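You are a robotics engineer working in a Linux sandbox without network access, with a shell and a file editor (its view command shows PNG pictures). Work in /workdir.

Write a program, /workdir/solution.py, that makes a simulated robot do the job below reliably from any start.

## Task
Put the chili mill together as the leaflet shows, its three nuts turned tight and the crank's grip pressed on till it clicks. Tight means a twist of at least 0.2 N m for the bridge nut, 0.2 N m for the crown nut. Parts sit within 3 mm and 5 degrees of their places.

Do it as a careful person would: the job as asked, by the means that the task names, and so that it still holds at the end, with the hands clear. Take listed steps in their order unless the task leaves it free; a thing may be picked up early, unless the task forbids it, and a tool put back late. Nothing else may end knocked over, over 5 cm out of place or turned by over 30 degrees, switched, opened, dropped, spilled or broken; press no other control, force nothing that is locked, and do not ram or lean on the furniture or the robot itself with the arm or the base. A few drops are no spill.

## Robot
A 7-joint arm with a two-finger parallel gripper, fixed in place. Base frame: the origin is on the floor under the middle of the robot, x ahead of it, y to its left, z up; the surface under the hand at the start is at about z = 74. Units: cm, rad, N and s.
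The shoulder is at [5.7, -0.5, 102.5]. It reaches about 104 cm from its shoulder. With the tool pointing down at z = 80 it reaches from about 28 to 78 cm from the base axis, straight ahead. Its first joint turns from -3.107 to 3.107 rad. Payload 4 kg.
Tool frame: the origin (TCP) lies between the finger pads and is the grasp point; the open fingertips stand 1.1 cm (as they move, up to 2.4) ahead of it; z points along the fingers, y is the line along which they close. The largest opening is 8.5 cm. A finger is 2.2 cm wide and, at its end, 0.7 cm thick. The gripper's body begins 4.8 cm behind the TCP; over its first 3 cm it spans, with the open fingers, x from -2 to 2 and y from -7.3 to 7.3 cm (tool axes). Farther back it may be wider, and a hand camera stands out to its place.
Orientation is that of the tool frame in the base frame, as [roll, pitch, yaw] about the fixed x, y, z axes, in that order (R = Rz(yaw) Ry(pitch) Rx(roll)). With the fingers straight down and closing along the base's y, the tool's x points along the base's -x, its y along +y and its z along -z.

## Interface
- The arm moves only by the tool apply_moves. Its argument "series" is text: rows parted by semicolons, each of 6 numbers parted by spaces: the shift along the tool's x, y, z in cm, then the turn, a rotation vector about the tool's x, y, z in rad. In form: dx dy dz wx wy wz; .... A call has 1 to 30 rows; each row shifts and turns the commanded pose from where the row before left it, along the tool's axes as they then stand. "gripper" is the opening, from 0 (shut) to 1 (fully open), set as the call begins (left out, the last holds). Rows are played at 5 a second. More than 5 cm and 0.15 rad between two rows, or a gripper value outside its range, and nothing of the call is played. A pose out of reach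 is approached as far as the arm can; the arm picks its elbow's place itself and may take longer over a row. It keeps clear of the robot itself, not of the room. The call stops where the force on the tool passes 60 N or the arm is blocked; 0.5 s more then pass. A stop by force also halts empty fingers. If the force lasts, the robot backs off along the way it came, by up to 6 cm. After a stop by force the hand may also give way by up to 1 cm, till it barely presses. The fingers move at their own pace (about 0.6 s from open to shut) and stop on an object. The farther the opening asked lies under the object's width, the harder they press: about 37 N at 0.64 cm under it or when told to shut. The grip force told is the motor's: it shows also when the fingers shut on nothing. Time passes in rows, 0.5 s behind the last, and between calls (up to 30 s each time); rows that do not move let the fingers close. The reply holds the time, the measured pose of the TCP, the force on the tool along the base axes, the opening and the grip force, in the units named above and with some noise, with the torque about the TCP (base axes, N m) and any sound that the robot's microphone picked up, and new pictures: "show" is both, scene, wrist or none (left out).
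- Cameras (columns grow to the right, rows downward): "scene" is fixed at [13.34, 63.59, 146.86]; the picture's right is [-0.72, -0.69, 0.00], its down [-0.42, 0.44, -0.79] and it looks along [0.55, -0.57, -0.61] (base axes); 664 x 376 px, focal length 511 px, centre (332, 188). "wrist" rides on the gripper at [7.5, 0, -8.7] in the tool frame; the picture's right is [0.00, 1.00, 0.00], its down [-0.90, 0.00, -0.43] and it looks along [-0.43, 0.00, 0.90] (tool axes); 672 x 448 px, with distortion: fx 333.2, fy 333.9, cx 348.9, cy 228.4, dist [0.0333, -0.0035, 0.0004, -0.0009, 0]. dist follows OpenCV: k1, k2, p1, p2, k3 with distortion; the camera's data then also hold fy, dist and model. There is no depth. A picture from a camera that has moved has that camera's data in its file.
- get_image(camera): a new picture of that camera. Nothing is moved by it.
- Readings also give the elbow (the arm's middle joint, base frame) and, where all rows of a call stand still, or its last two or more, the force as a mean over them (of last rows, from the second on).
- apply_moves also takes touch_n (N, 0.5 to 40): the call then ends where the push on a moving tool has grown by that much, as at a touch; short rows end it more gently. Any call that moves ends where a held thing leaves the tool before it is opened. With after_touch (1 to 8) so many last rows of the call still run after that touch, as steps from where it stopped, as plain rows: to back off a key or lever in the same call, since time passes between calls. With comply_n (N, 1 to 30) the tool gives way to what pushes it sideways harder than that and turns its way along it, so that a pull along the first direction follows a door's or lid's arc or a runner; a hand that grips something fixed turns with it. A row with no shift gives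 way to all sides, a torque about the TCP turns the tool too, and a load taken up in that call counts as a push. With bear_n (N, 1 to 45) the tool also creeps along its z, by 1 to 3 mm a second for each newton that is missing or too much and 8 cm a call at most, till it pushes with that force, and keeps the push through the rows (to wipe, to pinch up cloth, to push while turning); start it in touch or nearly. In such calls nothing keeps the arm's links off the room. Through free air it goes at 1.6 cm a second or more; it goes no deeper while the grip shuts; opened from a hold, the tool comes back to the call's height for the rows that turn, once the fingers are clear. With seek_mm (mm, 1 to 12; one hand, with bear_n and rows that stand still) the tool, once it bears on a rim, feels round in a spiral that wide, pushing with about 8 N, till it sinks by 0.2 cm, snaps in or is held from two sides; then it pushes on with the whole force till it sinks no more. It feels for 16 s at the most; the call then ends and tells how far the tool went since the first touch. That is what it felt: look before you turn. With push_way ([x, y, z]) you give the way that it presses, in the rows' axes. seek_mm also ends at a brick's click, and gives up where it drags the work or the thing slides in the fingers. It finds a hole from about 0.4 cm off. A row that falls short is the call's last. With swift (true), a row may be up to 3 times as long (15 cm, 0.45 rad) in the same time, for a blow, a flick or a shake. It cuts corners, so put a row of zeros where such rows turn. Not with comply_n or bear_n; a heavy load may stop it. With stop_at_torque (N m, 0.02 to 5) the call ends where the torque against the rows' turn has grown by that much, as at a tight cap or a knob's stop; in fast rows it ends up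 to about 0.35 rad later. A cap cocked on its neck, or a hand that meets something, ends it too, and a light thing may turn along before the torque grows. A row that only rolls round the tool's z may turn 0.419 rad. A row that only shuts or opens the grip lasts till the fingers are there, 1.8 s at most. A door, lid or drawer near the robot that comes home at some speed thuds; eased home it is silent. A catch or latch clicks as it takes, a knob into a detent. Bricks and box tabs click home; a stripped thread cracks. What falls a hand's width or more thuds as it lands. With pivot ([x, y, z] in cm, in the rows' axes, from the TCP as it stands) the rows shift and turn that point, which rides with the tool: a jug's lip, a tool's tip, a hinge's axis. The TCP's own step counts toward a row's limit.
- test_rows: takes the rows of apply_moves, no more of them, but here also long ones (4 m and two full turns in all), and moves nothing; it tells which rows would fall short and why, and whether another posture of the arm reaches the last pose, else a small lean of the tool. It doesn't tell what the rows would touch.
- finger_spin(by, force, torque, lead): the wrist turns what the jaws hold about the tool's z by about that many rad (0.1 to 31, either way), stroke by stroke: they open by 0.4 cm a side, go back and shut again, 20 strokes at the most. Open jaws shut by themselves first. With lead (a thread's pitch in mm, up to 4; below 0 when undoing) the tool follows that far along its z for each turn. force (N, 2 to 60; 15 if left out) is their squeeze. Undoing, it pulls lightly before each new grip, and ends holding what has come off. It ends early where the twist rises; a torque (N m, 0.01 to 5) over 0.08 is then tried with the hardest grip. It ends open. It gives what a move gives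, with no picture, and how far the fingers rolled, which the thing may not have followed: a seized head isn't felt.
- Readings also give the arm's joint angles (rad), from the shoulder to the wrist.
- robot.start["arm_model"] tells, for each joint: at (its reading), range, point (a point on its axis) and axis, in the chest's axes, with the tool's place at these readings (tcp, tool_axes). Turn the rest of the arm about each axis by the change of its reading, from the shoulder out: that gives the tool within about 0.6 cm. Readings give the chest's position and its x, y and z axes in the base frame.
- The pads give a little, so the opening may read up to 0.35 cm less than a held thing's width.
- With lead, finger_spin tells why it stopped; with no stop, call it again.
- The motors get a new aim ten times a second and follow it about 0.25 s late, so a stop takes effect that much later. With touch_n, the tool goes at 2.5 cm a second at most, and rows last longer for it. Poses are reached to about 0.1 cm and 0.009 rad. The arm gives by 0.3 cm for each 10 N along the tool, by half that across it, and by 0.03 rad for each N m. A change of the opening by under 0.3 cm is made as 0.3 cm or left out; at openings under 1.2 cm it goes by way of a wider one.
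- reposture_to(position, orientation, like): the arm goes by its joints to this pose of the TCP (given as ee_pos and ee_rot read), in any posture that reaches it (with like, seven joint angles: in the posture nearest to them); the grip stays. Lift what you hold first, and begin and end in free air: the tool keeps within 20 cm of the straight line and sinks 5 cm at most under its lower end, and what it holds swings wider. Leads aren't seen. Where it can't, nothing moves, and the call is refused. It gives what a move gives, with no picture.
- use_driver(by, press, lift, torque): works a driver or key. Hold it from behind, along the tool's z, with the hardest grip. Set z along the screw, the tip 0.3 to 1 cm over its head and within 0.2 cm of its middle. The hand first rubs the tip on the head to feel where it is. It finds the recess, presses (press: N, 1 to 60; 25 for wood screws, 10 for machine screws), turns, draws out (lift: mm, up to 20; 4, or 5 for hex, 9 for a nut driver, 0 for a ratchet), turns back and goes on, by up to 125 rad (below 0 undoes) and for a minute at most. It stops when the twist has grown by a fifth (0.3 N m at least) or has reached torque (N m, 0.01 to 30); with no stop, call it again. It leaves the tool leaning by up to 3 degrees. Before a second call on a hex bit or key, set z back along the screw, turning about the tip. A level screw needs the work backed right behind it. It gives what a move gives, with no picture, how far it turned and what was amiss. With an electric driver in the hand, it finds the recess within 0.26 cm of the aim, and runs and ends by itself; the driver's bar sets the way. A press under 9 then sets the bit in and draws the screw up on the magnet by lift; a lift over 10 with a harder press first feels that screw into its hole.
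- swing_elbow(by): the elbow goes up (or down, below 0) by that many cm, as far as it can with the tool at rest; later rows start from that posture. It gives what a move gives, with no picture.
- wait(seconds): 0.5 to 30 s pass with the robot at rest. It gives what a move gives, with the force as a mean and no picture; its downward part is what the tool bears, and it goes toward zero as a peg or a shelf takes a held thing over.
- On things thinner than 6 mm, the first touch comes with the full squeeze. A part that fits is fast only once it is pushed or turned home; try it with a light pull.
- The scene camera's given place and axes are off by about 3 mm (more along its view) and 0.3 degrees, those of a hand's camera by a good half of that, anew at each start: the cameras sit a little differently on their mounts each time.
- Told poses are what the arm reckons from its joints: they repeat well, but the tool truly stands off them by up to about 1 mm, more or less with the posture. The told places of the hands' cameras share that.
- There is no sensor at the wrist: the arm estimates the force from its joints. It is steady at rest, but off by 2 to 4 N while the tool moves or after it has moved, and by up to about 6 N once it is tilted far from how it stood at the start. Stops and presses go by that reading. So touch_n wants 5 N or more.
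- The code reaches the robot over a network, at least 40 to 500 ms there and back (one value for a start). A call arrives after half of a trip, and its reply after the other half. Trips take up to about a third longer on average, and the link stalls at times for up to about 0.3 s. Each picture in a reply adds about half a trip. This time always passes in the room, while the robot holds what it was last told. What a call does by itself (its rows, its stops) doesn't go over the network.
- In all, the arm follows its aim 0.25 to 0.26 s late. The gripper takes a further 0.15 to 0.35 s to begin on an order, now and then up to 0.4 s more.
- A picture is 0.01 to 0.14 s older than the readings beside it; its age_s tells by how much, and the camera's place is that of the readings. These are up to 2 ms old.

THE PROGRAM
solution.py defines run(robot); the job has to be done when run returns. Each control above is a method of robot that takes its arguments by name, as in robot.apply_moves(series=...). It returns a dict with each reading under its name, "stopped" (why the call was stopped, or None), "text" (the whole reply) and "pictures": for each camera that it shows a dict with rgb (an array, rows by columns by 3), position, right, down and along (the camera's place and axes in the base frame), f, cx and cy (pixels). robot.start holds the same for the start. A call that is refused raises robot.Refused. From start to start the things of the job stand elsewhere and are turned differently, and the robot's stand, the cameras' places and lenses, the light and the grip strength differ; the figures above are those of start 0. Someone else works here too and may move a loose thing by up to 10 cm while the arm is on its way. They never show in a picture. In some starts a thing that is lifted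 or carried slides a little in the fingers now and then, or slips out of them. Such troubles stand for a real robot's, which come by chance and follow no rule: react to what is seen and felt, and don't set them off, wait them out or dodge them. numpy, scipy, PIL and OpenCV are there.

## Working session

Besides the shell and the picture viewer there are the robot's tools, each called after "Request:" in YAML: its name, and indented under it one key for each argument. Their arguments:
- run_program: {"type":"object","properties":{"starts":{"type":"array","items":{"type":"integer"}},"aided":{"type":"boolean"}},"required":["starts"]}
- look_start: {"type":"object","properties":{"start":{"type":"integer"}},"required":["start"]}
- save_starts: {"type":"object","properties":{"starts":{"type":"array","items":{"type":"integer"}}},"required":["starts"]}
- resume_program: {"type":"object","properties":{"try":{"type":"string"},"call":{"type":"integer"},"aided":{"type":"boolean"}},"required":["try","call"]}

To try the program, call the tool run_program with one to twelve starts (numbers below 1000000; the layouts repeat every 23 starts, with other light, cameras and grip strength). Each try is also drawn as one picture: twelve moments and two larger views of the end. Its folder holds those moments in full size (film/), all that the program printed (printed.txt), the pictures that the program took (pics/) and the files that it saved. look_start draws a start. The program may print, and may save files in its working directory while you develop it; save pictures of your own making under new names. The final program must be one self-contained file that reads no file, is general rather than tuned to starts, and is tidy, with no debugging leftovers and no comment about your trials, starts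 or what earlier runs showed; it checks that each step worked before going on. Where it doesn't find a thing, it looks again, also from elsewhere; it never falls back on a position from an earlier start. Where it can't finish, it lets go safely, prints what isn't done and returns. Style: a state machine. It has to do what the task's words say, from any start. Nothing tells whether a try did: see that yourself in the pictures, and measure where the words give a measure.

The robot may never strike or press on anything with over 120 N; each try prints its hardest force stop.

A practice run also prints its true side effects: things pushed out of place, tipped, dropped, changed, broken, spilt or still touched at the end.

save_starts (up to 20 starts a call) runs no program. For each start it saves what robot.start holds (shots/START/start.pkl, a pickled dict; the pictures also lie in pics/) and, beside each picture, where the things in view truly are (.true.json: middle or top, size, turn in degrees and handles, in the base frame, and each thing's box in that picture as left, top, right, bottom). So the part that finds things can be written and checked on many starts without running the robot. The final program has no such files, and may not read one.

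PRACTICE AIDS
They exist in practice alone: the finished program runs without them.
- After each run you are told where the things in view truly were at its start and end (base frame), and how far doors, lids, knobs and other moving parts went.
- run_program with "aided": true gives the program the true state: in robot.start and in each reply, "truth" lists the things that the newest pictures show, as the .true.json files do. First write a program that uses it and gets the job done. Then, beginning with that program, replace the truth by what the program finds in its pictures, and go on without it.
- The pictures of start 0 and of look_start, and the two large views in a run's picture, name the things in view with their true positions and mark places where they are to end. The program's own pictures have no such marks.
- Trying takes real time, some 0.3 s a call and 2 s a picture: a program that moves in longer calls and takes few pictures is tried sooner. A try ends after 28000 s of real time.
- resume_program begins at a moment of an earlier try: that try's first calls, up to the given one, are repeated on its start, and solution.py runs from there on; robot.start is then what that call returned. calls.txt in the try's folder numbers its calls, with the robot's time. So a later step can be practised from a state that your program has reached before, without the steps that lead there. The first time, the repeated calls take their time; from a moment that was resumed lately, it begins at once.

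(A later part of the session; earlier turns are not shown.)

```bash
cd /workdir && cat src/k_job.py
```

```text
# ---------------------------------------------------------------- the job

SQUEEZE = 0.8
TOUCH = 6.0
STILL = [np.zeros(6)]
THREAD_PITCH = 1.25
SNUG, TIGHT = 0.07, 0.3
MOST_TROUBLES = 15


class Job:
    """The state machine: each state is a method that does one step, checks it and returns the next state."""

    def __init__(self, robot):
        self.arm = Arm(robot)
        self.room = Room(self.arm)
        self.eyes, self.planner = Eyes(self.room), Planner(self.room)
        self.tries, self.fast = collections.Counter(), set()
        self.name = self.pick = self.seat = self.put = self.load = self.share = self.origin = None
        self.mounting = self.rescuing = False
        self.lead = 0.8

    def run(self):
        state = self.survey
        while state:
            try:
                state = state()
            except Trouble as trouble:
                print(f'{state.__name__}: {trouble}')
                if state in (self.give_up, self.finish):
                    return
                state = self.recover if self.may_try('job', MOST_TROUBLES) else self.give_up

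    def may_try(self, what, times):
        self.tries[what] += 1
        return self.tries[what] <= times

    # ---- finding out what to do

    def survey(self):
        """Looks at everything anew; at the mill first, if its place is known."""
        known = 'case' in self.room.bodies
        if known:
            self.eyes.locate_mill()
        self.eyes.survey([name for name in ('leaflet', 'case') if name not in self.room.bodies] + self.room.loose)
        if 'case' not in self.room.bodies:
            raise Trouble('the case is not in sight')
        return self.choose if known else self.locate_case

    def locate_case(self):
        self.eyes.locate_mill()
        return self.choose

    def choose(self):
        room = self.room
        if not room.loose:
            return self.finish
        if not room.mounted and not self.planner.reaches_nuts(room.bodies['case'].pose):
            return self.plan_case_move
        name = self.name = room.loose[0]
        may_be_in = room.at_seat(name) if name in room.bodies else self.tries['take', name]
        if may_be_in and self.may_try(('found in', name), 2):
            room.place(name, room.bodies[name].pose if name in room.bodies else room.seat_of(name).poses[0])
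            return self.verify
        if name not in room.bodies:
            raise Trouble(f'the {name} is not in sight')
        return self.plan_mounting

    def begin(self, name, plan, mounting=False):
        """Takes up a plan for moving a thing, if there is one."""
        if plan:
            self.name, (self.pick, self.seat), self.mounting, self.rescuing = name, plan, mounting, False
        return bool(plan)

    def begin_clearing(self, names):
        """Takes up a plan for moving one of these things out of the way."""
        for name in names[:3]:
            self.eyes.inspect(name)
            if self.may_try(('shift', name), 4) and self.begin(name, self.planner.shifting(name)):
                return True
        return False

    def plan_mounting(self):
        name, planner = self.name, self.planner
        self.eyes.notice_changes(self.arm.look_from_above())
        try:
            self.eyes.inspect(name)
        except Trouble:
            del self.room.bodies[name]
            raise
        if (self.begin(name, planner.mounting(name), mounting=True)
                or self.begin_clearing(planner.in_the_way(name, planner.mounting))
                or self.may_try(('shift', name), 8) and self.begin(name, planner.shifting(name))
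                or self.begin_clearing(planner.in_the_way(name, planner.shifting))):
            return self.take
        raise Trouble(f'there is no way to mount the {name}')

    def plan_case_move(self):
        """Brings a case that stands out of reach nearer, after clearing its new place."""
        pose, there = self.planner.nearer_place()
        if there:
            self.room.place('moved case', pose)
            try:
                found = self.begin_clearing(there)
            finally:
                del self.room.bodies['moved case']
        else:
            found = self.begin('case', self.planner.transfer('case', [Seat([pose])], lambda g: 0.8 < abs(g.pitch) < 1.3))
        if not found:
            raise Trouble('the case cannot be brought in reach')
        return self.take

    # ---- moving a part

    @property
    def width(self):
        return self.pick.grasp.hold.width

    def holds_it(self):
        return -0.35 < self.arm.opening - self.width < 0.4

    def check_hold(self):
        if not self.holds_it():
            raise Trouble(f'the {self.name} is not between the fingers')

    def tool_before(self, distance):
        """The tool's pose with the held part that far before its seat."""
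        return self.put.pose.shifted(-self.seat.way * distance) @ self.load.pose.inverse()

    def left_to_go(self):
        return float((self.put.pose.t - (self.arm.pose @ self.load.pose).t) @ self.seat.way)

    def take(self):
        name, pick = self.name, self.pick
        self.room.travel(pick.tool.shifted(-BACK_OFF * pick.tool.axis), pick.opening)
        body, self.origin = self.room.bodies[name], self.eyes.confirm(name)
        if self.origin is None:
            if not self.may_try(('confirm', name), 6):
                raise Trouble(f'the {name} is not where it was measured')
            return self.locate_case if name == 'case' else self.choose
        tool = self.origin @ body.pose.inverse() @ pick.tool
        self.arm.go(tool.shifted(-2.5 * tool.axis), tool, step=0.5, touch_n=10)
        self.arm.settle(tool)
        self.arm.set_opening(self.width - SQUEEZE)
        self.check_hold()
        if name == 'case':
            return self.move_case
        self.tries['take', name] += 1
        del self.room.bodies[name]
        off = self.arm.pose.local(tool.t) * (1, 0, 1)
        self.load, self.share = self.eyes.in_hand(Body(body.shape, Pose(off) @ pick.grasp.pose.inverse()), self.arm.look())
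        return self.lift

    def move_case(self):
        """Takes the case, held low by its spindle, just clear of the board to its new place."""
        start, goal = self.arm.pose, self.seat.poses[0] @ self.pick.grasp.pose
        self.arm.follow([start.shifted(1.5 * UP), goal.shifted(1.5 * UP), goal], step=0.7, rest=1)
        self.room.place('case', self.arm.pose @ self.pick.grasp.pose.inverse())
        self.arm.set_opening(self.width + 2 * LET_GO)
        self.room.back_off()
        if not self.may_try('case move', 4):
            raise Trouble('the case does not come along')
        return self.locate_case

    def lift(self):
        """Raises the held part off the table, or off the rod that it is on."""
        part = Body(self.load.shape, self.arm.pose @ self.load.pose)
        case = self.room.bodies['case']
        if self.name != 'till' and self.room.over_case(part.middle) and part.lowest > case.lowest + 4:
            self.arm.go(self.arm.pose.shifted(max(1.0, case.highest + 1.5 - part.lowest) * UP), step=0.4, touch_n=9)
        else:
            self.arm.go(self.arm.pose.shifted(3 * UP), step=0.8)
        if self.rescuing:
            self.room.unwind(self.load)
        return self.carry

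    def carry(self):
        puts = (self.planner.put(self.name, self.load.pose.inverse(), self.width, self.seat, margin=m) for m in (0.1, -0.05))
        self.put = next(filter(None, puts), None)
        if self.put is None:
            raise Trouble(f'the {self.name} cannot be put down as it is held')
        self.room.carry(self.tool_before(self.put.start), self.width, self.load)
        return self.align

    def align(self):
        """Measures the held part and the mill in one picture."""
        view, before = self.arm.look(), self.load
        self.check_hold()
        self.load, self.share = self.eyes.in_hand(self.load, view, self.share)
        if self.mounting:
            if not self.eyes.mill_again(view, self.load):
                raise Trouble('the mill is not where it was')
            self.seat = self.room.seat_of(self.name)
            self.put.pose = min(self.seat.poses, key=lambda pose: norm(pose.step_from(self.put.pose)[3:]))
        elif self.eyes.notice_changes(view):
            raise Trouble('things have been moved')
        change = self.load.pose.step_from(before.pose)
        if (norm(change[:3]) > 0.4 or norm(change[3:]) > 0.05) and self.may_try(('slide', self.name), 4):
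            return self.carry
        return self.insert

    def is_home(self):
        return self.left_to_go() < self.put.early + 0.35

    def feed(self):
        """Moves the part along its way in, slowly where it may meet something, till it is there or touches."""
        entry, end = self.seat.entry, self.put.early or -0.3
        for goal, step in ((entry - 0.8, 0.1), (end + 0.8, 0.4), (end, 0.1)):
            if end <= goal < self.left_to_go() - 0.05:
                if not self.arm.follow([self.tool_before(goal)], step=step, touch_n=TOUCH):
                    break
        self.check_hold()
        return self.is_home()

    def feel_in(self):
        """Feels round for the hole. Returns whether the part went in."""
        reply = self.arm.bear(self.seat.way, 8, STILL * 10, seek_mm=4)
        self.check_hold()
        if norm(cross(self.put.pose.t - (self.arm.pose @ self.load.pose).t, self.seat.way)) > 0.7:
            raise Trouble(f'the {self.name} has slid off beside its seat')
        if 'sank' in reply['text']:
            return True
        self.arm.follow([self.tool_before(self.left_to_go() + 0.1)], step=0.2)
        return self.left_to_go() < self.seat.entry - (0.1 if self.name == 'crown' else 0.5)

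    def insert(self):
        attempt = self.tries['insert', self.name] % 3
        if self.name == 'till':
            self.put.pose = self.put.pose.shifted(UP * (0, 0.12, -0.1)[attempt])
        start = self.tool_before(self.seat.entry + 0.6)
        self.arm.go(start, step=1.0, rest=1)
        self.arm.settle(start)
        home = self.feed()
        if not self.mounting or (home and not self.seat.threaded):
            return self.release
        if self.seat.threaded and self.left_to_go() < 0:
            raise Trouble(f'the {self.name} drops over the thread')
        if self.name != 'till' and self.feel_in():
            if self.seat.threaded:
                return self.screw
            if self.is_home() or self.feed() or self.feel_in() and self.is_home() or attempt == 2:
                return self.release
        self.tries['insert', self.name] += 1
        self.arm.go(self.tool_before(self.put.start), step=0.4, rest=1, touch_n=12)
        if attempt == 2:
            raise Trouble(f'the {self.name} does not go in')
        return self.align

    def release(self):
        self.room.place(self.name, self.arm.pose @ self.load.pose if self.name == 'till' else self.put.pose)
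        self.load = None
        self.arm.set_opening(self.width + LET_GO)
        self.room.back_off()
        if not self.mounting:
            return self.survey if self.rescuing else self.choose
        return {'till': self.push_till, 'grip': self.press_grip}.get(self.name, self.verify)

    # ---- making parts fast

    def nut_tool(self):
        """The easiest plumb pose of the tool round the nut in its seat."""
        hold = HOLDS[kind_of(self.name)][0]
        poses = [pose @ hold.frame @ Pose(UP * (0.7 - tip_reach(hold.width))) for pose in self.room.seat_of(self.name).poses]
        return min(poses, key=self.arm.strain), hold.width

    def spin(self, torque):
        """Turns the nut between the fingers clockwise and draws the hand off. Returns whether it took that torque."""
        for _ in range(5):
            reply = self.arm.call('finger_spin', by=20, force=15, torque=torque, lead=THREAD_PITCH)
            if reply['stopped'] or reply['fingers rolled'] < 10:
                break
        self.arm.set_opening(HOLDS[kind_of(self.name)][0].width + 1.3)
        self.room.back_off()
        return 'rose to the torque' in reply['text']

    def screw(self):
        """Spins the nut, which the fingers have set on its thread, down."""
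        tool, hold, nut = self.arm.pose, self.pick.grasp.hold, self.put.pose.shifted(UP * self.left_to_go())
        self.load = None
        self.room.place(self.name, self.put.pose)
        square = Pose(nut(hold.frame.t + UP * (tip_reach(hold.width) - 0.7)), swing(tool.axis, -nut.axis) @ tool.R)
        if angle_between(tool.axis, square.axis) > 0.035 or tool.t[2] > square.t[2] + 0.25:
            self.arm.set_opening(self.width + LET_GO)
            self.arm.go(square, rest=1)
        if self.name == 'crown':
            self.spin(SNUG)
            return self.check_crank
        if self.spin(TIGHT):
            self.fast.add(self.name)
        return self.verify

    def tighten(self):
        """Takes hold of the nut on its thread and turns it tight."""
        if not self.may_try(('tighten', self.name), 8):
            raise Trouble(f'the {self.name} does not get tight')
        tool, width = self.nut_tool()
        tool = tool.shifted(UP * np.clip(self.room.bodies[self.name].lowest - self.room.seat_of(self.name).poses[0].t[2], 0, 0.6))
        self.room.travel(tool.shifted(BACK_OFF * UP), width + 2)
        self.arm.go(tool, step=0.5, touch_n=10)
        self.arm.settle(tool)
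        if self.spin(TIGHT):
            self.fast.add(self.name)
        return self.check_crank if self.name == 'crown' else self.verify

    def check_crank(self):
        """Looks whether the crank has kept the leaflet's angle while the crown nut was turned."""
        view = self.eyes.vantage('crank', self.room.bodies['crank'], 19, [])
        if not self.eyes.mill_again(view):
            self.eyes.locate_mill()
        angle, tight = np.degrees(self.eyes.crank_angle(view)), 'crown' in self.fast
        if (-1.7 if tight else -0.5) < angle < 1.8 or not self.may_try('square', 6):
            return self.verify if tight else self.tighten
        if not tight and self.tries['square'] > 1:
            self.lead = np.clip(self.lead + np.clip(0.8 * (0.5 - angle), -2, 2), -3, 5)
        return self.square_crank

    def square_crank(self):
        """Turns the crank by closing the fingers on its pin, aiming self.lead degrees past the leaflet's angle."""
        home = self.room.seat_of('crank').poses[0] @ Pose(R=about_z(np.radians(self.lead)))
        off = CRANK_THROW * abs(wrap(home.yaw - self.room.bodies['crank'].pose.yaw))
        tool = home @ Pose((CRANK_THROW, 0, PIN_FOOT + 0.6 + tip_reach(0.6)), HAND_DOWN)
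        leans = [Pose(tool.t, turn(lean * home.R[:, 1]) @ tool.R @ about_z(flip))
                 for lean in (0, 0.2, -0.2, 0.4, -0.4) for flip in (0, np.pi)]
        tool = min(leans, key=lambda pose: self.planner.effort(pose, pose.shifted(BACK_OFF * UP)))
        tool = tool.shifted((home((CRANK_THROW, 0, 0)) - tool(UP * (tip_reach(0.6) - 0.7))) * LEVEL)
        self.fast.discard('crown')
        self.room.travel(tool.shifted(BACK_OFF * UP), min(FULL_OPENING, 2.4 + 2 * off))
        self.arm.go(tool, step=0.5, touch_n=10)
        self.arm.settle(tool)
        self.arm.set_opening(0.3)
        self.arm.set_opening(2.0)
        self.room.place('crank', home)
        self.room.back_off()
        return self.check_crank

    def push_till(self):
        """Pushes the till the rest of its way by the knob."""
        seat = self.room.seat_of('till')
        out = float((seat.poses[0].t - self.room.bodies['till'].pose.t) @ seat.way)
        tool = self.planner.poke('till', seat.poses[0]((0, -6.63, 1.57)), seat.way, out + 0.8)
        start = tool.shifted(-seat.way * (out + 0.8))
        self.room.travel(start.shifted(4 * UP), 0.0)
        self.arm.go(start, step=0.8, touch_n=10)
        if self.arm.follow([tool.shifted(-0.6 * seat.way)], step=0.4, touch_n=8):
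            self.arm.follow([tool], step=0.1, touch_n=TOUCH)
        self.room.place('till', seat.poses[0].shifted(self.arm.pose.t - tool.t))
        self.arm.go(self.arm.pose.shifted(-seat.way), self.arm.pose.shifted(4 * UP - seat.way), step=1.0)
        return self.verify

    def press_grip(self):
        """Presses the grip down on its pin, harder and harder, till it clicks."""
        top = self.room.seat_of('grip').poses[0]((0, 0, 2 * SHAPES['grip'].half[2]))
        tool = self.planner.poke('grip', top, -UP, 3.0)
        self.room.travel(tool.shifted(3 * UP), 0.0)
        self.arm.follow([tool.shifted(-0.3 * UP)], step=0.15, touch_n=TOUCH)
        for force in (15, 25, 35, 45):
            if 'snap' not in self.arm.reply['text']:
                self.arm.bear(-UP, force, STILL * 8)
        if 'snap' in self.arm.reply['text'] or self.arm.pose.t[2] < tool.t[2] + 0.1:
            self.fast.add('grip')
        self.arm.go(self.arm.pose.shifted(4 * UP), step=1.0)
        return self.verify

    # ---- checking

    def verify(self):
        """Looks whether the part sits in its seat, and has it made fast if it is not yet."""
        name, views, off = self.name, [], None
        fasten = {'till': self.push_till, 'grip': self.press_grip}.get(name, self.tighten if SEATS[name].threaded else None)
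        while len(views) < 2 and (off is None or off > 0.28):
            body = self.room.bodies[name]
            views.append(self.eyes.vantage(name, body, 15 + 0.9 * body.shape.reach, views))
            if not self.eyes.mill_again(views[-1]):
                self.eyes.locate_mill()
            off = self.eyes.off_seat(name, views)
        if off is None:
            del self.room.bodies[name]
            self.fast.discard(name)
            raise Trouble(f'the {name} is not in its seat')
        if off <= 0.28 and (name in self.fast or name == 'till' or not fasten):
            self.room.mounted.append(name)
            return self.choose
        if fasten and self.may_try(('fasten', name), 3):
            return fasten
        raise Trouble(f'the {name} stands {off:.1f} cm out of its seat')

    def recover(self):
        """Gets the hand free, with what it holds set down, and looks at everything anew."""
        self.arm.play(STILL * 3)
        if self.load and self.holds_it() and self.may_try(('rescue', self.name), 3):
            return self.set_aside
        self.empty_hand()
        self.room.back_off()
        return self.survey

    def empty_hand(self):
        """Lowers what the hand still holds till it rests on something, and opens."""
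        if self.load and self.holds_it():
            self.arm.follow([self.arm.pose.shifted(-30 * UP)], step=0.3, touch_n=TOUCH)
            self.room.place(self.name, self.arm.pose @ self.load.pose)
        self.load = None
        self.arm.set_opening(self.arm.opening + 1.2)

    def set_aside(self):
        """Finds a place to set the held part down: a free spot, or where it was taken from."""
        self.mounting, self.rescuing = False, True
        for view in (self.arm.look_from_above(), self.arm.look()):
            self.eyes.notice_changes(view)
        turns = [np.eye(3)] + [turn([0, side * np.pi / 2, 0]) for side in (1, -1) if kind_of(self.name) in ROUND]
        seats = [seat for rotation in turns for seat in self.planner.resting_places(self.name, rotation)]
        for seat in seats + [Seat([self.origin], early=0.3)]:
            if self.planner.put(self.name, self.load.pose.inverse(), self.width, seat):
                self.seat = seat
                return self.lift
        raise Trouble(f'there is no place to set the {self.name} down')

    def give_up(self):
        print('not done:', ', '.join(self.room.loose))
        self.empty_hand()
        return self.finish

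    def finish(self):
        self.room.back_off(6.0)
        if not self.room.loose:
            print('the mill is put together')


def run(robot):
    Job(robot).run()
```

Request:
run_program:
  starts: [196,197,198,199,200,201,202,203,204,205,206,215]
  aided: false

```text
start 196: the program ran to its end; ended at 1653 s after 527 calls; force stops 0; side effects: none; picture: runs/023_start196/film.png
truly, at the start (base frame, cm): mill case middle [62.2, -15.8, 84.3], turned -90.0 degrees; spice till middle [42.3, 8.7, 76.3], turned -174.0 degrees; cone burr middle [75.4, -11.1, 76.8], turned -6.0 degrees; ring burr middle [71.2, -1.3, 76.2], turned -90.0 degrees; spacer sleeve middle [48.9, -15.1, 76.9], turned 117.0 degrees; mill hopper middle [61.8, 13.5, 78.1], turned -159.0 degrees; mill bridge middle [71.7, -36.3, 76.6], turned -90.0 degrees; thrust washer middle [55.7, -41.8, 76.2], turned -90.0 degrees; setting collar middle [48.0, -33.6, 75.7], turned -124.0 degrees; mill crank middle [62.4, -46.3, 76.2], turned -136.0 degrees; bridge nut middle [52.0, -47.7, 74.7], turned -137.0 degrees; bridge nut middle [49.2, -25.1, 75.9], turned -122.0 degrees; crown nut middle [40.5, -16.7, 75.1], turned -5.0 degrees; crank grip middle [40.1, -33.6, 75.4], turned 2.0 degrees; mill board middle [60.2, -15.8, 75.2], turned -90.0 degrees
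truly, at the end (base frame, cm): mill case middle [62.2, -15.8, 84.3], turned -90.0 degrees; spice till middle [63.1, -15.9, 78.2], turned -90.0 degrees; cone burr middle [64.8, -15.7, 83.3], turned 94.0 degrees; ring burr middle [64.7, -15.8, 82.7], turned 4.0 degrees; mill hopper middle [64.7, -15.8, 85.3], turned 156.0 degrees; mill bridge middle [64.7, -15.8, 88.9], turned 90.0 degrees; setting collar middle [64.8, -15.7, 90.3], turned -90.0 degrees; mill crank middle [67.3, -18.8, 92.6], turned -50.0 degrees; bridge nut middle [64.7, -21.5, 90.0], turned -39.0 degrees; bridge nut middle [64.7, -10.1, 90.0], turned -26.0 degrees; crown nut middle [64.7, -15.8, 93.5], turned 164.0 degrees; crank grip middle [69.9, -21.9, 94.4], turned 155.0 degrees; mill board middle [60.2, -15.8, 75.2], turned -90.0 degrees
lift: the arm did not get there: stopped in row 4: the held thing left the tool; the commanded pose is now the measured one
the mill is put together

start 197: the program ran to its end; ended at 1536 s after 483 calls; force stops 0; side effects: none; picture: runs/023_start197/film.png
truly, at the start (base frame, cm): mill case middle [62.2, -5.8, 84.3], turned -90.0 degrees; spice till middle [45.4, 8.9, 76.7], turned -88.0 degrees; cone burr middle [63.6, 6.2, 76.8], turned -115.0 degrees; ring burr middle [70.0, 18.6, 76.2], turned 15.0 degrees; spacer sleeve middle [46.8, 1.5, 76.9], turned -33.0 degrees; mill hopper middle [56.3, 23.2, 78.1], turned 176.0 degrees; mill bridge middle [71.7, -26.3, 76.6], turned -90.0 degrees; thrust washer middle [55.7, -31.8, 76.2], turned -90.0 degrees; setting collar middle [55.0, -43.6, 74.5], turned -107.0 degrees; mill crank middle [63.3, -28.8, 77.0], turned -47.0 degrees; bridge nut middle [40.7, 1.4, 74.7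], turned -74.0 degrees; bridge nut middle [41.1, -31.6, 74.7], turned -128.0 degrees; crown nut middle [49.0, -9.1, 76.3], turned -80.0 degrees; crank grip middle [42.5, -25.4, 75.9], turned 146.0 degrees; mill board middle [60.2, -5.8, 75.2], turned -90.0 degrees
truly, at the end (base frame, cm): mill case middle [62.2, -5.8, 84.3], turned -90.0 degrees; spice till middle [63.1, -5.9, 78.2], turned -90.0 degrees; cone burr middle [64.8, -5.8, 83.3], turned 14.0 degrees; ring burr middle [64.8, -5.9, 82.7], turned -1.0 degrees; mill hopper middle [64.8, -5.9, 85.3], turned 118.0 degrees; mill bridge middle [64.7, -5.8, 88.9], turned 91.0 degrees; setting collar middle [64.8, -5.7, 90.3], turned -170.0 degrees; mill crank middle [67.3, -8.8, 92.6], turned -50.0 degrees; bridge nut middle [64.7, -11.5, 90.0], turned -82.0 degrees; bridge nut middle [64.7, -0.1, 90.0], turned -119.0 degrees; crown nut middle [64.7, -5.8, 93.5], turned 115.0 degrees; crank grip middle [69.9, -11.9, 94.4], turned -73.0 degrees; mill board middle [60.2, -5.8, 75.2], turned -90.0 degrees; leaflet middle [87.6, 16.4, 87.3], turned -91.0 degrees
carry: the arm did not get there: stopped in row 14: the held thing left the tool; the commanded pose is now the measured one
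the mill is put together

start 198: the program ran to its end; ended at 1396 s after 421 calls; force stops 0; side effects: none; picture: runs/023_start198/film.png
truly, at the start (base frame, cm): mill case middle [68.3, 9.3, 84.3], turned -173.0 degrees; spice till middle [48.2, 15.1, 76.5], turned -179.0 degrees; cone burr middle [80.8, 13.1, 76.8], turned -140.0 degrees; ring burr middle [66.2, 25.6, 76.2], turned 76.0 degrees; spacer sleeve middle [59.9, 32.6, 76.9], turned 56.0 degrees; mill hopper middle [72.3, 36.2, 78.1], turned 99.0 degrees; mill bridge middle [76.7, -11.3, 76.6], turned -90.0 degrees; thrust washer middle [60.7, -16.8, 76.2], turned -90.0 degrees; setting collar middle [49.5, -18.8, 75.7], turned 15.0 degrees; mill crank middle [68.8, -13.2, 77.0], turned 10.0 degrees; bridge nut middle [49.6, -9.8, 75.9], turned 14.0 degrees; bridge nut middle [54.5, -12.7, 75.9], turned -83.0 degrees; crown nut middle [53.2, -0.4, 76.3], turned -136.0 degrees; crank grip middle [47.0, 4.3, 75.4], turned 5.0 degrees
truly, at the end (base frame, cm): mill case middle [68.3, 9.3, 84.3], turned -173.0 degrees; spice till middle [68.6, 8.3, 78.2], turned -173.0 degrees; cone burr middle [68.7, 6.8, 83.3], turned -99.0 degrees; ring burr middle [68.7, 6.7, 82.7], turned 61.0 degrees; spacer sleeve middle [68.7, 6.7, 86.6], turned -59.0 degrees; mill hopper middle [68.8, 6.7, 85.3], turned 77.0 degrees; mill bridge middle [68.7, 6.7, 88.9], turned 8.0 degrees; setting collar middle [68.7, 6.7, 90.3], turned -28.0 degrees; mill crank middle [66.1, 3.7, 92.6], turned -131.0 degrees; bridge nut middle [63.0, 6.0, 90.0], turned 127.0 degrees; bridge nut middle [74.3, 7.5, 90.0], turned 140.0 degrees; crown nut middle [68.6, 6.7, 93.5], turned -26.0 degrees;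 crank grip middle [63.5, 0.7, 94.4], turned -71.0 degrees; mill board middle [65.2, 9.2, 75.2], turned -90.0 degrees
the mill is put together

start 199: the program ran to its end; ended at 1531 s after 498 calls; force stops 0; side effects: none; picture: runs/023_start199/film.png
truly, at the start (base frame, cm): mill case middle [67.8, -11.1, 84.3], turned 103.0 degrees; spice till middle [51.9, -5.2, 76.7], turned -16.0 degrees; cone burr middle [61.4, 15.9, 76.8], turned 141.0 degrees; ring burr middle [76.2, 3.7, 76.2], turned -90.0 degrees; spacer sleeve middle [47.4, 13.8, 74.8], turned 88.0 degrees; mill hopper middle [73.9, 16.1, 78.1], turned -147.0 degrees; mill bridge middle [76.7, -31.3, 76.6], turned -90.0 degrees; thrust washer middle [60.7, -36.8, 76.2], turned -90.0 degrees; setting collar middle [51.1, -23.8, 75.7], turned 168.0 degrees; mill crank middle [69.5, -33.7, 77.0], turned 115.0 degrees; bridge nut middle [52.0, -30.8, 75.9], turned -74.0 degrees; bridge nut middle [48.1, -40.9, 75.0], turned 72.0 degrees; crown nut middle [45.8, -21.0, 75.1], turned 179.0 degrees; crank grip middle [50.1, -46.0, 75.4], turned -80.0 degrees
truly, at the end (base frame, cm): mill case middle [67.8, -11.1, 84.3], turned 103.0 degrees; cone burr middle [65.4, -11.7, 83.3], turned 138.0 degrees; ring burr middle [65.3, -11.7, 82.7], turned -80.0 degrees; mill hopper middle [65.3, -11.7, 85.3], turned -177.0 degrees; mill bridge middle [65.4, -11.8, 88.9], turned -77.0 degrees; setting collar middle [65.3, -11.8, 90.3], turned 156.0 degrees; mill crank middle [62.2, -9.2, 92.6], turned 141.0 degrees; bridge nut middle [64.1, -6.1, 90.0], turned 56.0 degrees; crown nut middle [65.3, -11.7, 93.5], turned 52.0 degrees; crank grip middle [59.1, -6.7, 94.4],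 turned -97.0 degrees; mill board middle [65.2, -10.8, 75.2], turned -90.0 degrees
the mill is put together

start 200: the program ran to its end; ended at 1559 s after 433 calls; force stops 0; side effects: none; picture: runs/023_start200/film.png
truly, at the start (base frame, cm): mill case middle [67.2, -10.8, 84.3], turned -90.0 degrees; spice till middle [55.0, 4.9, 76.7], turned 86.0 degrees; cone burr middle [76.7, 16.8, 76.8], turned 180.0 degrees; ring burr middle [72.2, 7.8, 76.2], turned 52.0 degrees; spacer sleeve middle [50.3, 12.5, 76.9], turned -25.0 degrees; mill hopper middle [64.0, 21.0, 77.7], turned -142.0 degrees; mill bridge middle [76.7, -31.3, 76.6], turned -90.0 degrees; thrust washer middle [60.7, -36.8, 76.2], turned -90.0 degrees; setting collar middle [55.9, -45.1, 74.5], turned -98.0 degrees; mill crank middle [61.8, -27.8, 76.6], turned -150.0 degrees; bridge nut middle [50.7, -7.6, 75.9], turned -111.0 degrees; bridge nut middle [52.7, -23.2, 75.9], turned 49.0 degrees; crown nut middle [43.7, -32.6, 75.1], turned 107.0 degrees; crank grip middle [43.8, -24.3, 75.4], turned -26.0 degrees; mill board middle [65.2, -10.8, 75.2], turned -90.0 degrees
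truly, at the end (base frame, cm): mill case middle [67.2, -10.8, 84.3], turned -90.0 degrees; spice till middle [68.1, -10.8, 78.2], turned -91.0 degrees; cone burr middle [69.7, -10.7, 83.3], turned 166.0 degrees; ring burr middle [69.8, -10.7, 82.7], turned 45.0 degrees; spacer sleeve middle [69.8, -10.8, 86.6], turned -10.0 degrees; mill hopper middle [69.8, -10.8, 85.3], turned 42.0 degrees; mill bridge middle [69.8, -10.8, 88.9], turned -90.0 degrees; setting collar middle [69.7, -10.7, 90.3], turned 103.0 degrees; mill crank middle [72.3, -13.7, 92.6], turned -49.0 degrees; bridge nut middle [69.7, -16.5, 90.0], turned 37.0 degrees; bridge nut middle [69.7, -5.1, 90.0], turned -104.0 degrees; crown nut middle [69.7, -10.8, 93.5], turned 131.0 degrees; crank grip middle [75.0, -16.7, 94.4], turned -124.0 degrees; mill board middle [65.2, -10.8, 75.2], turned -90.0 degrees
the mill is put together

start 201: the program ran to its end; ended at 1431 s after 438 calls; force stops 0; side effects: none; picture: runs/023_start201/film.png
truly, at the start (base frame, cm): mill case middle [62.2, -5.8, 84.3], turned -90.0 degrees; spice till middle [48.7, 18.6, 76.7], turned -25.0 degrees; cone burr middle [58.8, 5.4, 76.8], turned 74.0 degrees; ring burr middle [71.2, 8.7, 76.2], turned -90.0 degrees; spacer sleeve middle [43.3, 5.8, 75.7], turned 75.0 degrees; mill hopper middle [68.5, 20.3, 78.1], turned -36.0 degrees; mill bridge middle [71.7, -26.3, 76.6], turned -90.0 degrees; thrust washer middle [55.7, -31.8, 76.2], turned -90.0 degrees; setting collar middle [54.0, -38.3, 74.5], turned -102.0 degrees; mill crank middle [74.8, -5.3, 76.6], turned 101.0 degrees; bridge nut middle [39.7, -28.0, 74.7], turned 82.0 degrees; bridge nut middle [49.1, -23.6, 75.9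], turned 46.0 degrees; crown nut middle [45.2, -37.5, 75.1], turned 136.0 degrees; crank grip middle [42.8, -16.6, 75.9], turned -179.0 degrees; mill board middle [60.2, -5.8, 75.2], turned -90.0 degrees
truly, at the end (base frame, cm): mill case middle [62.2, -5.8, 84.3], turned -90.0 degrees; spice till middle [63.1, -5.7, 78.2], turned -90.0 degrees; cone burr middle [64.7, -5.7, 83.3], turned 159.0 degrees; ring burr middle [64.7, -5.7, 82.7], turned -8.0 degrees; spacer sleeve middle [64.7, -5.7, 86.6], turned 141.0 degrees; mill hopper middle [64.8, -5.6, 85.3], turned 35.0 degrees; mill bridge middle [64.7, -5.8, 88.9], turned 90.0 degrees; setting collar middle [64.7, -5.7, 90.3], turned -46.0 degrees; mill crank middle [67.2, -8.8, 92.6], turned -50.0 degrees; bridge nut middle [64.7, -0.1, 90.0], turned 175.0 degrees; bridge nut middle [64.7, -11.5, 90.0], turned -59.0 degrees; crown nut middle [64.7, -5.8, 93.5], turned -164.0 degrees; crank grip middle [69.8, -11.9, 94.4], turned -96.0 degrees; mill board middle [60.2, -5.8, 75.2], turned -90.0 degrees
the mill is put together

start 202: the program ran to its end; ended at 1413 s after 450 calls; force stops 0; side effects: none; picture: runs/023_start202/film.png
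truly, at the start (base frame, cm): mill case middle [62.1, 4.2, 84.3], turned -90.0 degrees; spice till middle [43.8, 14.0, 76.7], turned 47.0 degrees; cone burr middle [63.3, 15.9, 76.8], turned -70.0 degrees; ring burr middle [71.2, 18.7, 76.2], turned -90.0 degrees; spacer sleeve middle [51.6, 22.8, 76.9], turned -22.0 degrees; mill hopper middle [65.8, 32.3, 78.1], turned 39.0 degrees; mill bridge middle [71.7, -16.3, 76.6], turned -90.0 degrees; thrust washer middle [55.7, -21.8, 76.2], turned -90.0 degrees; setting collar middle [46.9, -11.5, 75.7], turned 134.0 degrees; mill crank middle [64.2, -29.2, 75.4], turned -162.0 degrees; bridge nut middle [39.5, -16.1, 74.7], turned -124.0 degrees; bridge nut middle [42.4, -1.6, 74.7], turned 127.0 degrees; crown nut middle [49.2, -5.5, 76.3], turned -11.0 degrees; crank grip middle [47.8, -34.3, 75.4], turned 62.0 degrees; mill board middle [60.2, 4.2, 75.2], turned -90.0 degrees
truly, at the end (base frame, cm): mill case middle [62.2, 4.3, 84.3], turned -90.0 degrees; spice till middle [63.0, 4.4, 78.2], turned -90.0 degrees; cone burr middle [64.7, 4.3, 83.3], turned 5.0 degrees; ring burr middle [64.6, 4.3, 82.7], turned -60.0 degrees; spacer sleeve middle [64.7, 4.3, 86.6], turned -68.0 degrees; mill hopper middle [64.6, 4.3, 85.3], turned 111.0 degrees; mill bridge middle [64.7, 4.3, 88.9], turned 90.0 degrees; setting collar middle [64.7, 4.3, 90.3], turned 69.0 degrees; mill crank middle [67.3, 1.3, 92.6], turned -49.0 degrees; bridge nut middle [64.7, -1.4, 90.0], turned 101.0 degrees; bridge nut middle [64.7, 10.0, 90.0], turned 27.0 degrees; crown nut middle [64.7, 4.3, 93.5], turned 120.0 degrees; crank grip middle [70.0, -1.7, 94.4], turned -36.0 degrees; mill board middle [60.2, 4.2, 75.2], turned -90.0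 degrees
carry: the arm did not get there: stopped in row 14: the held thing left the tool; the commanded pose is now the measured one
the mill is put together

start 203: the program ran to its end; ended at 1488 s after 447 calls; force stops 0; side effects: none; picture: runs/023_start203/film.png
truly, at the start (base frame, cm): mill case middle [62.2, -0.8, 84.3], turned -90.0 degrees; spice till middle [55.1, 15.2, 76.7], turned -62.0 degrees; cone burr middle [58.3, 26.8, 76.8], turned -177.0 degrees; ring burr middle [71.2, 13.7, 76.2], turned -90.0 degrees; spacer sleeve middle [45.5, 25.1, 76.9], turned 44.0 degrees; mill hopper middle [70.2, 26.3, 78.1], turned 178.0 degrees; mill bridge middle [71.7, -21.3, 76.6], turned -90.0 degrees; thrust washer middle [55.7, -26.8, 76.2], turned -90.0 degrees; setting collar middle [37.2, -12.6, 74.5], turned 161.0 degrees; mill crank middle [65.5, -36.0, 75.4], turned -64.0 degrees; bridge nut middle [46.4, 6.1, 75.9], turned 76.0 degrees; bridge nut middle [49.1, 0.3, 75.9], turned -14.0 degrees; crown nut middle [44.7, -19.2, 76.3], turned -119.0 degrees; crank grip middle [47.5, -33.0, 75.8], turned -39.0 degrees
truly, at the end (base frame, cm): mill case middle [62.2, -0.8, 84.3], turned -90.0 degrees; spice till middle [63.1, -0.8, 78.2], turned -91.0 degrees; cone burr middle [64.8, -0.8, 83.3], turned 156.0 degrees; ring burr middle [64.7, -0.9, 82.7], turned -11.0 degrees; spacer sleeve middle [64.7, -0.8, 86.6], turned -125.0 degrees; mill hopper middle [64.6, -0.9, 85.3], turned 51.0 degrees; mill bridge middle [64.7, -0.9, 88.9], turned -90.0 degrees; setting collar middle [64.8, -0.8, 90.3], turned -138.0 degrees; mill crank middle [67.3, -3.7, 92.6], turned -49.0 degrees; bridge nut middle [64.7,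 4.9, 90.0], turned 28.0 degrees; bridge nut middle [64.7, -6.5, 90.0], turned -42.0 degrees; crown nut middle [64.7, -0.8, 93.5], turned 175.0 degrees; crank grip middle [69.9, -6.8, 94.4], turned 101.0 degrees; mill board middle [60.2, -0.8, 75.2], turned -90.0 degrees
the mill is put together

start 204: the program ran to its end; ended at 1399 s after 437 calls; force stops 0; side effects: none; picture: runs/023_start204/film.png
truly, at the start (base frame, cm): mill case middle [39.8, -55.1, 84.3], turned -135.0 degrees; spice till middle [27.4, -40.6, 76.5], turned 164.0 degrees; cone burr middle [47.0, -46.3, 76.8], turned -59.0 degrees; ring burr middle [55.6, -49.6, 76.2], turned 126.0 degrees; spacer sleeve middle [37.3, -37.4, 76.9], turned 103.0 degrees; mill hopper middle [54.0, -36.6, 78.1], turned 38.0 degrees; mill bridge middle [32.1, -76.4, 76.6], turned -135.0 degrees; thrust washer middle [16.9, -68.9, 76.2], turned -135.0 degrees; setting collar middle [5.3, -40.6, 74.5], turned 54.0 degrees; mill crank middle [19.9, -76.1, 76.3], turned -115.0 degrees; bridge nut middle [3.7, -65.0, 74.7], turned 83.0 degrees; bridge nut middle [17.1, -58.0, 75.9], turned -111.0 degrees; crown nut middle [20.8, -51.5, 76.3], turned 8.0 degrees; crank grip middle [11.3, -53.2, 75.4], turned 137.0 degrees
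truly, at the end (base frame, cm): mill case middle [39.9, -55.1, 84.3], turned -135.0 degrees; spice till middle [40.5, -55.7, 78.2], turned -136.0 degrees; cone burr middle [41.7, -57.0, 83.3], turned 49.0 degrees; ring burr middle [41.7, -57.0, 82.7], turned 124.0 degrees; spacer sleeve middle [41.7, -57.0, 86.6], turned 87.0 degrees; mill hopper middle [41.6, -57.1, 85.3], turned 91.0 degrees; mill bridge middle [41.7, -56.9, 88.9], turned -135.0 degrees; setting collar middle [41.7, -56.9, 90.3], turned 112.0 degrees; mill crank middle [41.7, -60.9, 92.6], turned -90.0 degrees; bridge nut middle [37.6, -61.0, 90.0], turned -123.0 degrees; bridge nut middle [45.7, -52.9, 90.0], turned 119.0 degrees; crown nut middle [41.7, -56.9, 93.5], turned -19.0 degrees; crank grip middle [41.7, -64.9, 94.4], turned 71.0 degrees; mill board middle [38.5, -53.8, 75.2], turned -135.0 degrees; leaflet middle [78.4, -52.1, 87.3], turned -135.0 degrees
the mill is put together

start 205: the program ran to its end; ended at 1379 s after 429 calls; force stops 0; side effects: none; picture: runs/023_start205/film.png
truly, at the start (base frame, cm): mill case middle [67.2, -0.8, 84.3], turned -90.0 degrees; spice till middle [48.8, 15.9, 76.7], turned 140.0 degrees; cone burr middle [64.6, 11.2, 76.8], turned -34.0 degrees; ring burr middle [76.2, 13.7, 76.2], turned -90.0 degrees; spacer sleeve middle [57.0, 30.3, 75.7], turned -121.0 degrees; mill hopper middle [68.0, 28.9, 78.1], turned 29.0 degrees; mill bridge middle [76.7, -21.3, 76.6], turned -90.0 degrees; thrust washer middle [60.7, -26.8, 76.2], turned -90.0 degrees; setting collar middle [54.7, -23.6, 75.7], turned 7.0 degrees; mill crank middle [68.0, -12.3, 76.6], turned -178.0 degrees; bridge nut middle [46.6, -31.1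, 74.7], turned -1.0 degrees; bridge nut middle [55.4, -32.0, 75.0], turned -71.0 degrees; crown nut middle [51.3, -5.7, 76.3], turned 68.0 degrees; crank grip middle [45.5, -16.9, 75.4], turned -144.0 degrees
truly, at the end (base frame, cm): mill case middle [67.2, -0.8, 84.3], turned -90.0 degrees; spice till middle [68.1, -0.8, 78.2], turned -90.0 degrees; cone burr middle [69.7, -0.8, 83.3], turned 38.0 degrees; ring burr middle [69.8, -0.7, 82.7], turned -25.0 degrees; spacer sleeve middle [69.8, -0.8, 86.6], turned 117.0 degrees; mill hopper middle [69.7, -0.7, 85.3], turned 92.0 degrees; mill bridge middle [69.7, -0.9, 88.9], turned 90.0 degrees; setting collar middle [69.7, -0.7, 90.3], turned 27.0 degrees; mill crank middle [72.3, -3.8, 92.6], turned -50.0 degrees; bridge nut middle [69.7, 4.9, 90.0], turned -22.0 degrees; bridge nut middle [69.7, -6.5, 90.0], turned -4.0 degrees; crown nut middle [69.7, -0.8, 93.5], turned 30.0 degrees; crank grip middle [74.9, -6.9, 94.4], turned -53.0 degrees; mill board middle [65.2, -0.8, 75.2], turned -90.0 degrees
the mill is put together

start 206: the program ran to its end; ended at 1753 s after 610 calls; force stops 0; side effects: none; picture: runs/023_start206/film.png
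truly, at the start (base frame, cm): mill case middle [62.1, 14.2, 84.3], turned -90.0 degrees; spice till middle [44.3, 31.6, 76.7], turned -27.0 degrees; cone burr middle [57.2, 34.1, 76.8], turned -144.0 degrees; ring burr middle [71.2, 28.7, 76.2], turned -90.0 degrees; spacer sleeve middle [47.3, 42.5, 76.9], turned -120.0 degrees; mill hopper middle [60.6, 43.9, 78.1], turned 107.0 degrees; mill bridge middle [71.7, -6.3, 76.6], turned -90.0 degrees; thrust washer middle [55.7, -11.8, 76.2], turned -90.0 degrees; setting collar middle [47.6, -14.2, 75.7], turned 1.0 degrees; mill crank middle [61.6, -18.5, 75.9], turned 147.0 degrees; bridge nut middle [42.2, -13.8, 74.7], turned 128.0 degrees; bridge nut middle [42.4, 7.3, 74.7], turned 47.0 degrees; crown nut middle [49.7, 21.5, 76.3], turned -74.0 degrees; crank grip middle [39.4, 2.1, 75.4], turned -166.0 degrees; mill board middle [60.2, 14.2, 75.2], turned -90.0 degrees
truly, at the end (base frame, cm): mill case middle [62.2, 14.2, 84.3], turned -90.0 degrees; spice till middle [63.1, 14.3, 78.2], turned -89.0 degrees; cone burr middle [64.8, 14.2, 83.3], turned 178.0 degrees; ring burr middle [64.7, 14.2, 82.7], turned -38.0 degrees; spacer sleeve middle [64.7, 14.2, 86.6], turned 176.0 degrees; mill hopper middle [64.7, 14.2, 85.3], turned -23.0 degrees; mill bridge middle [64.8, 14.3, 88.9], turned 90.0 degrees; setting collar middle [64.8, 14.3, 90.3], turned 70.0 degrees; mill crank middle [67.4, 11.3, 92.6], turned -48.0 degrees; bridge nut middle [64.7, 19.9, 90.0], turned 163.0 degrees; bridge nut middle [64.7, 8.5, 90.0], turned 55.0 degrees; crown nut middle [64.7, 14.2, 93.5], turned -121.0 degrees; crank grip middle [70.0, 8.3, 94.4], turned -88.0 degrees; mill board middle [60.2, 14.2, 75.2],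 turned -90.0 degrees
lift: the arm did not get there: stopped in row 4: the held thing left the tool; the commanded pose is now the measured one
plan_mounting: the first nut is not where it was
plan_mounting: there is no way to mount the first nut
carry: the arm did not get there: stopped in row 4: the held thing left the tool; the commanded pose is now the measured one
the mill is put together

start 215: the program ran to its end; ended at 3270 s after 1262 calls; force stops 1, the hardest at 81 N; side effects: none; picture: runs/023_start215/film.png
truly, at the start (base frame, cm): mill case middle [39.8, -55.1, 84.3], turned -135.0 degrees; spice till middle [41.3, -26.1, 76.5], turned 16.0 degrees; cone burr middle [55.9, -33.5, 76.8], turned -31.0 degrees; ring burr middle [50.1, -47.5, 76.2], turned 138.0 degrees; spacer sleeve middle [26.6, -37.6, 75.7], turned -40.0 degrees; mill hopper middle [63.8, -37.8, 78.1], turned 37.0 degrees; mill bridge middle [32.1, -76.4, 76.6], turned -135.0 degrees; thrust washer middle [16.9, -68.9, 76.2], turned -135.0 degrees; setting collar middle [3.4, -69.7, 74.5], turned -113.0 degrees; mill crank middle [23.0, -68.1, 76.6], turned 48.0 degrees; bridge nut middle [28.5, -43.6, 75.9], turned 129.0 degrees; bridge nut middle [19.9, -47.9, 75.3], turned -135.0 degrees; crown nut middle [10.0, -75.2, 75.1], turned -111.0 degrees; crank grip middle [14.4, -57.0, 76.6], turned -39.0 degrees
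truly, at the end (base frame, cm): mill case middle [39.8, -55.0, 84.3], turned -135.0 degrees; spice till middle [40.4, -55.8, 78.2], turned -135.0 degrees; cone burr middle [41.6, -56.9, 83.3], turned -41.0 degrees; ring burr middle [41.6, -56.9, 82.7], turned -147.0 degrees; spacer sleeve middle [41.6, -56.9, 86.6], turned -39.0 degrees; mill hopper middle [41.5, -56.9, 85.3], turned -4.0 degrees; mill bridge middle [41.6, -56.9, 88.9], turned -135.0 degrees; setting collar middle [41.5, -56.8, 90.3], turned -154.0 degrees; mill crank middle [38.5, -59.3, 92.6], turned -141.0 degrees; bridge nut middle [45.6, -52.8, 90.0], turned -163.0 degrees; bridge nut middle [37.5, -60.9, 90.0], turned -138.0 degrees; crown nut middle [41.6, -56.8, 93.5], turned -132.0 degrees; crank grip middle [35.3, -65.8, 76.6], turned -35.0 degrees; mill board middle [38.4, -53.7, 75.2], turned -135.0 degrees
lift: the arm did not get there: stopped in row 4: the held thing left the tool; the commanded pose is now the measured one
carry: the arm did not get there: stopped in row 5: the held thing left the tool; the commanded pose is now the measured one
carry: the arm did not get there: stopped in row 1: the held thing left the tool; the commanded pose is now the measured one
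verify: the grip is not in its seat
verify: the grip is not in its seat
verify: the grip is not in its seat
take: the arm did not get there: stopped in row 6: the force on the tool passed its limit at 81 N (the readings are from after the stop); the commanded pose is now the measured one
verify: the grip is not in its seat
carry: the arm did not get there: stopped in row 1: the held thing left the tool; the commanded pose is now the measured one
verify: the grip is not in its seat
verify: the grip is not in its seat
verify: the grip is not in its seat
plan_mounting: there is no way to mount the grip
plan_mounting: there is no way to mount the grip
plan_mounting: there is no way to mount the grip
plan_mounting: there is no way to mount the grip
not done: grip
```

```bash
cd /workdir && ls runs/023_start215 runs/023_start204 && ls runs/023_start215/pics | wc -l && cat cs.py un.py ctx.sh
```

```text
runs/023_start204:
calls.txt
film
film.png
pics
printed.txt
solution.py

runs/023_start215:
calls.txt
film
film.png
pics
printed.txt
solution.py
740
import sys,cv2,numpy as np
run,out=sys.argv[1:3]; ids=[int(i) for i in sys.argv[3].split(',')]
crop=[int(v) for v in sys.argv[4].split(',')] if len(sys.argv)>4 else (0,0,672,448)
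sc=float(sys.argv[5]) if len(sys.argv)>5 else 0.6; cols=int(sys.argv[6]) if len(sys.argv)>6 else 4
ims=[]
for i in ids:
    im=cv2.imread(f'runs/{run}/pics/{i:03d}_wrist.png')[crop[1]:crop[3],crop[0]:crop[2]]
    im=cv2.resize(im,None,fx=sc,fy=sc,interpolation=cv2.INTER_AREA if sc<1 else cv2.INTER_CUBIC); cv2.putText(im,str(i),(3,14),0,0.5,(0,255,255),1); ims.append(im)
while len(ims)%cols: ims.append(ims[0]*0)
cv2.imwrite(out,np.vstack([np.hstack(ims[k:k+cols]) for k in range(0,len(ims),cols)]))
"views from the pictures of a final-build run"
from shots import *
from shots import _arm
def pic(run,i,cam='wrist'):
    p=json.load(open(f'runs/{run}/pics/{i:03d}_{cam}.json')); p['rgb']=cv2.imread(f'runs/{run}/pics/{i:03d}_{cam}.png')[...,::-1]; return p
def wrist_ids(run): return sorted(int(f.split('/')[-1].split('_')[0]) for f in glob.glob(f'runs/{run}/pics/*_wrist.png'))
def setup(run):
    ids=wrist_ids(run)[2:8]; vs=[View(pic(run,i),8.5) for i in ids]
    room=Room(_arm); eyes=Eyes(room); room.place('board',find_board(vs,74.0)); eyes.calibrate(vs); c=_arm.correction
    return room,eyes,lambda i,o=8.5: View(pic(run,i),o,c)
#!/bin/sh
# ctx.sh RUN K [BEFORE] [AFTER] [WIDTH]: log round the K-th trouble
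n=$(grep -n '!! TROUBLE' /workdir/runs/$1/log.txt | sed -n "${2}p" | cut -d: -f1)
a=$((n-${3:-20})); [ $a -lt 1 ] && a=1
sed -n "${a},$((n+${4:-3}))p" /workdir/runs/$1/log.txt | sed 's/  */ /g; s/push_way=[^]]*]//; s/; the commanded pose is now the measured one//' | cut -c1-${5:-190}
```

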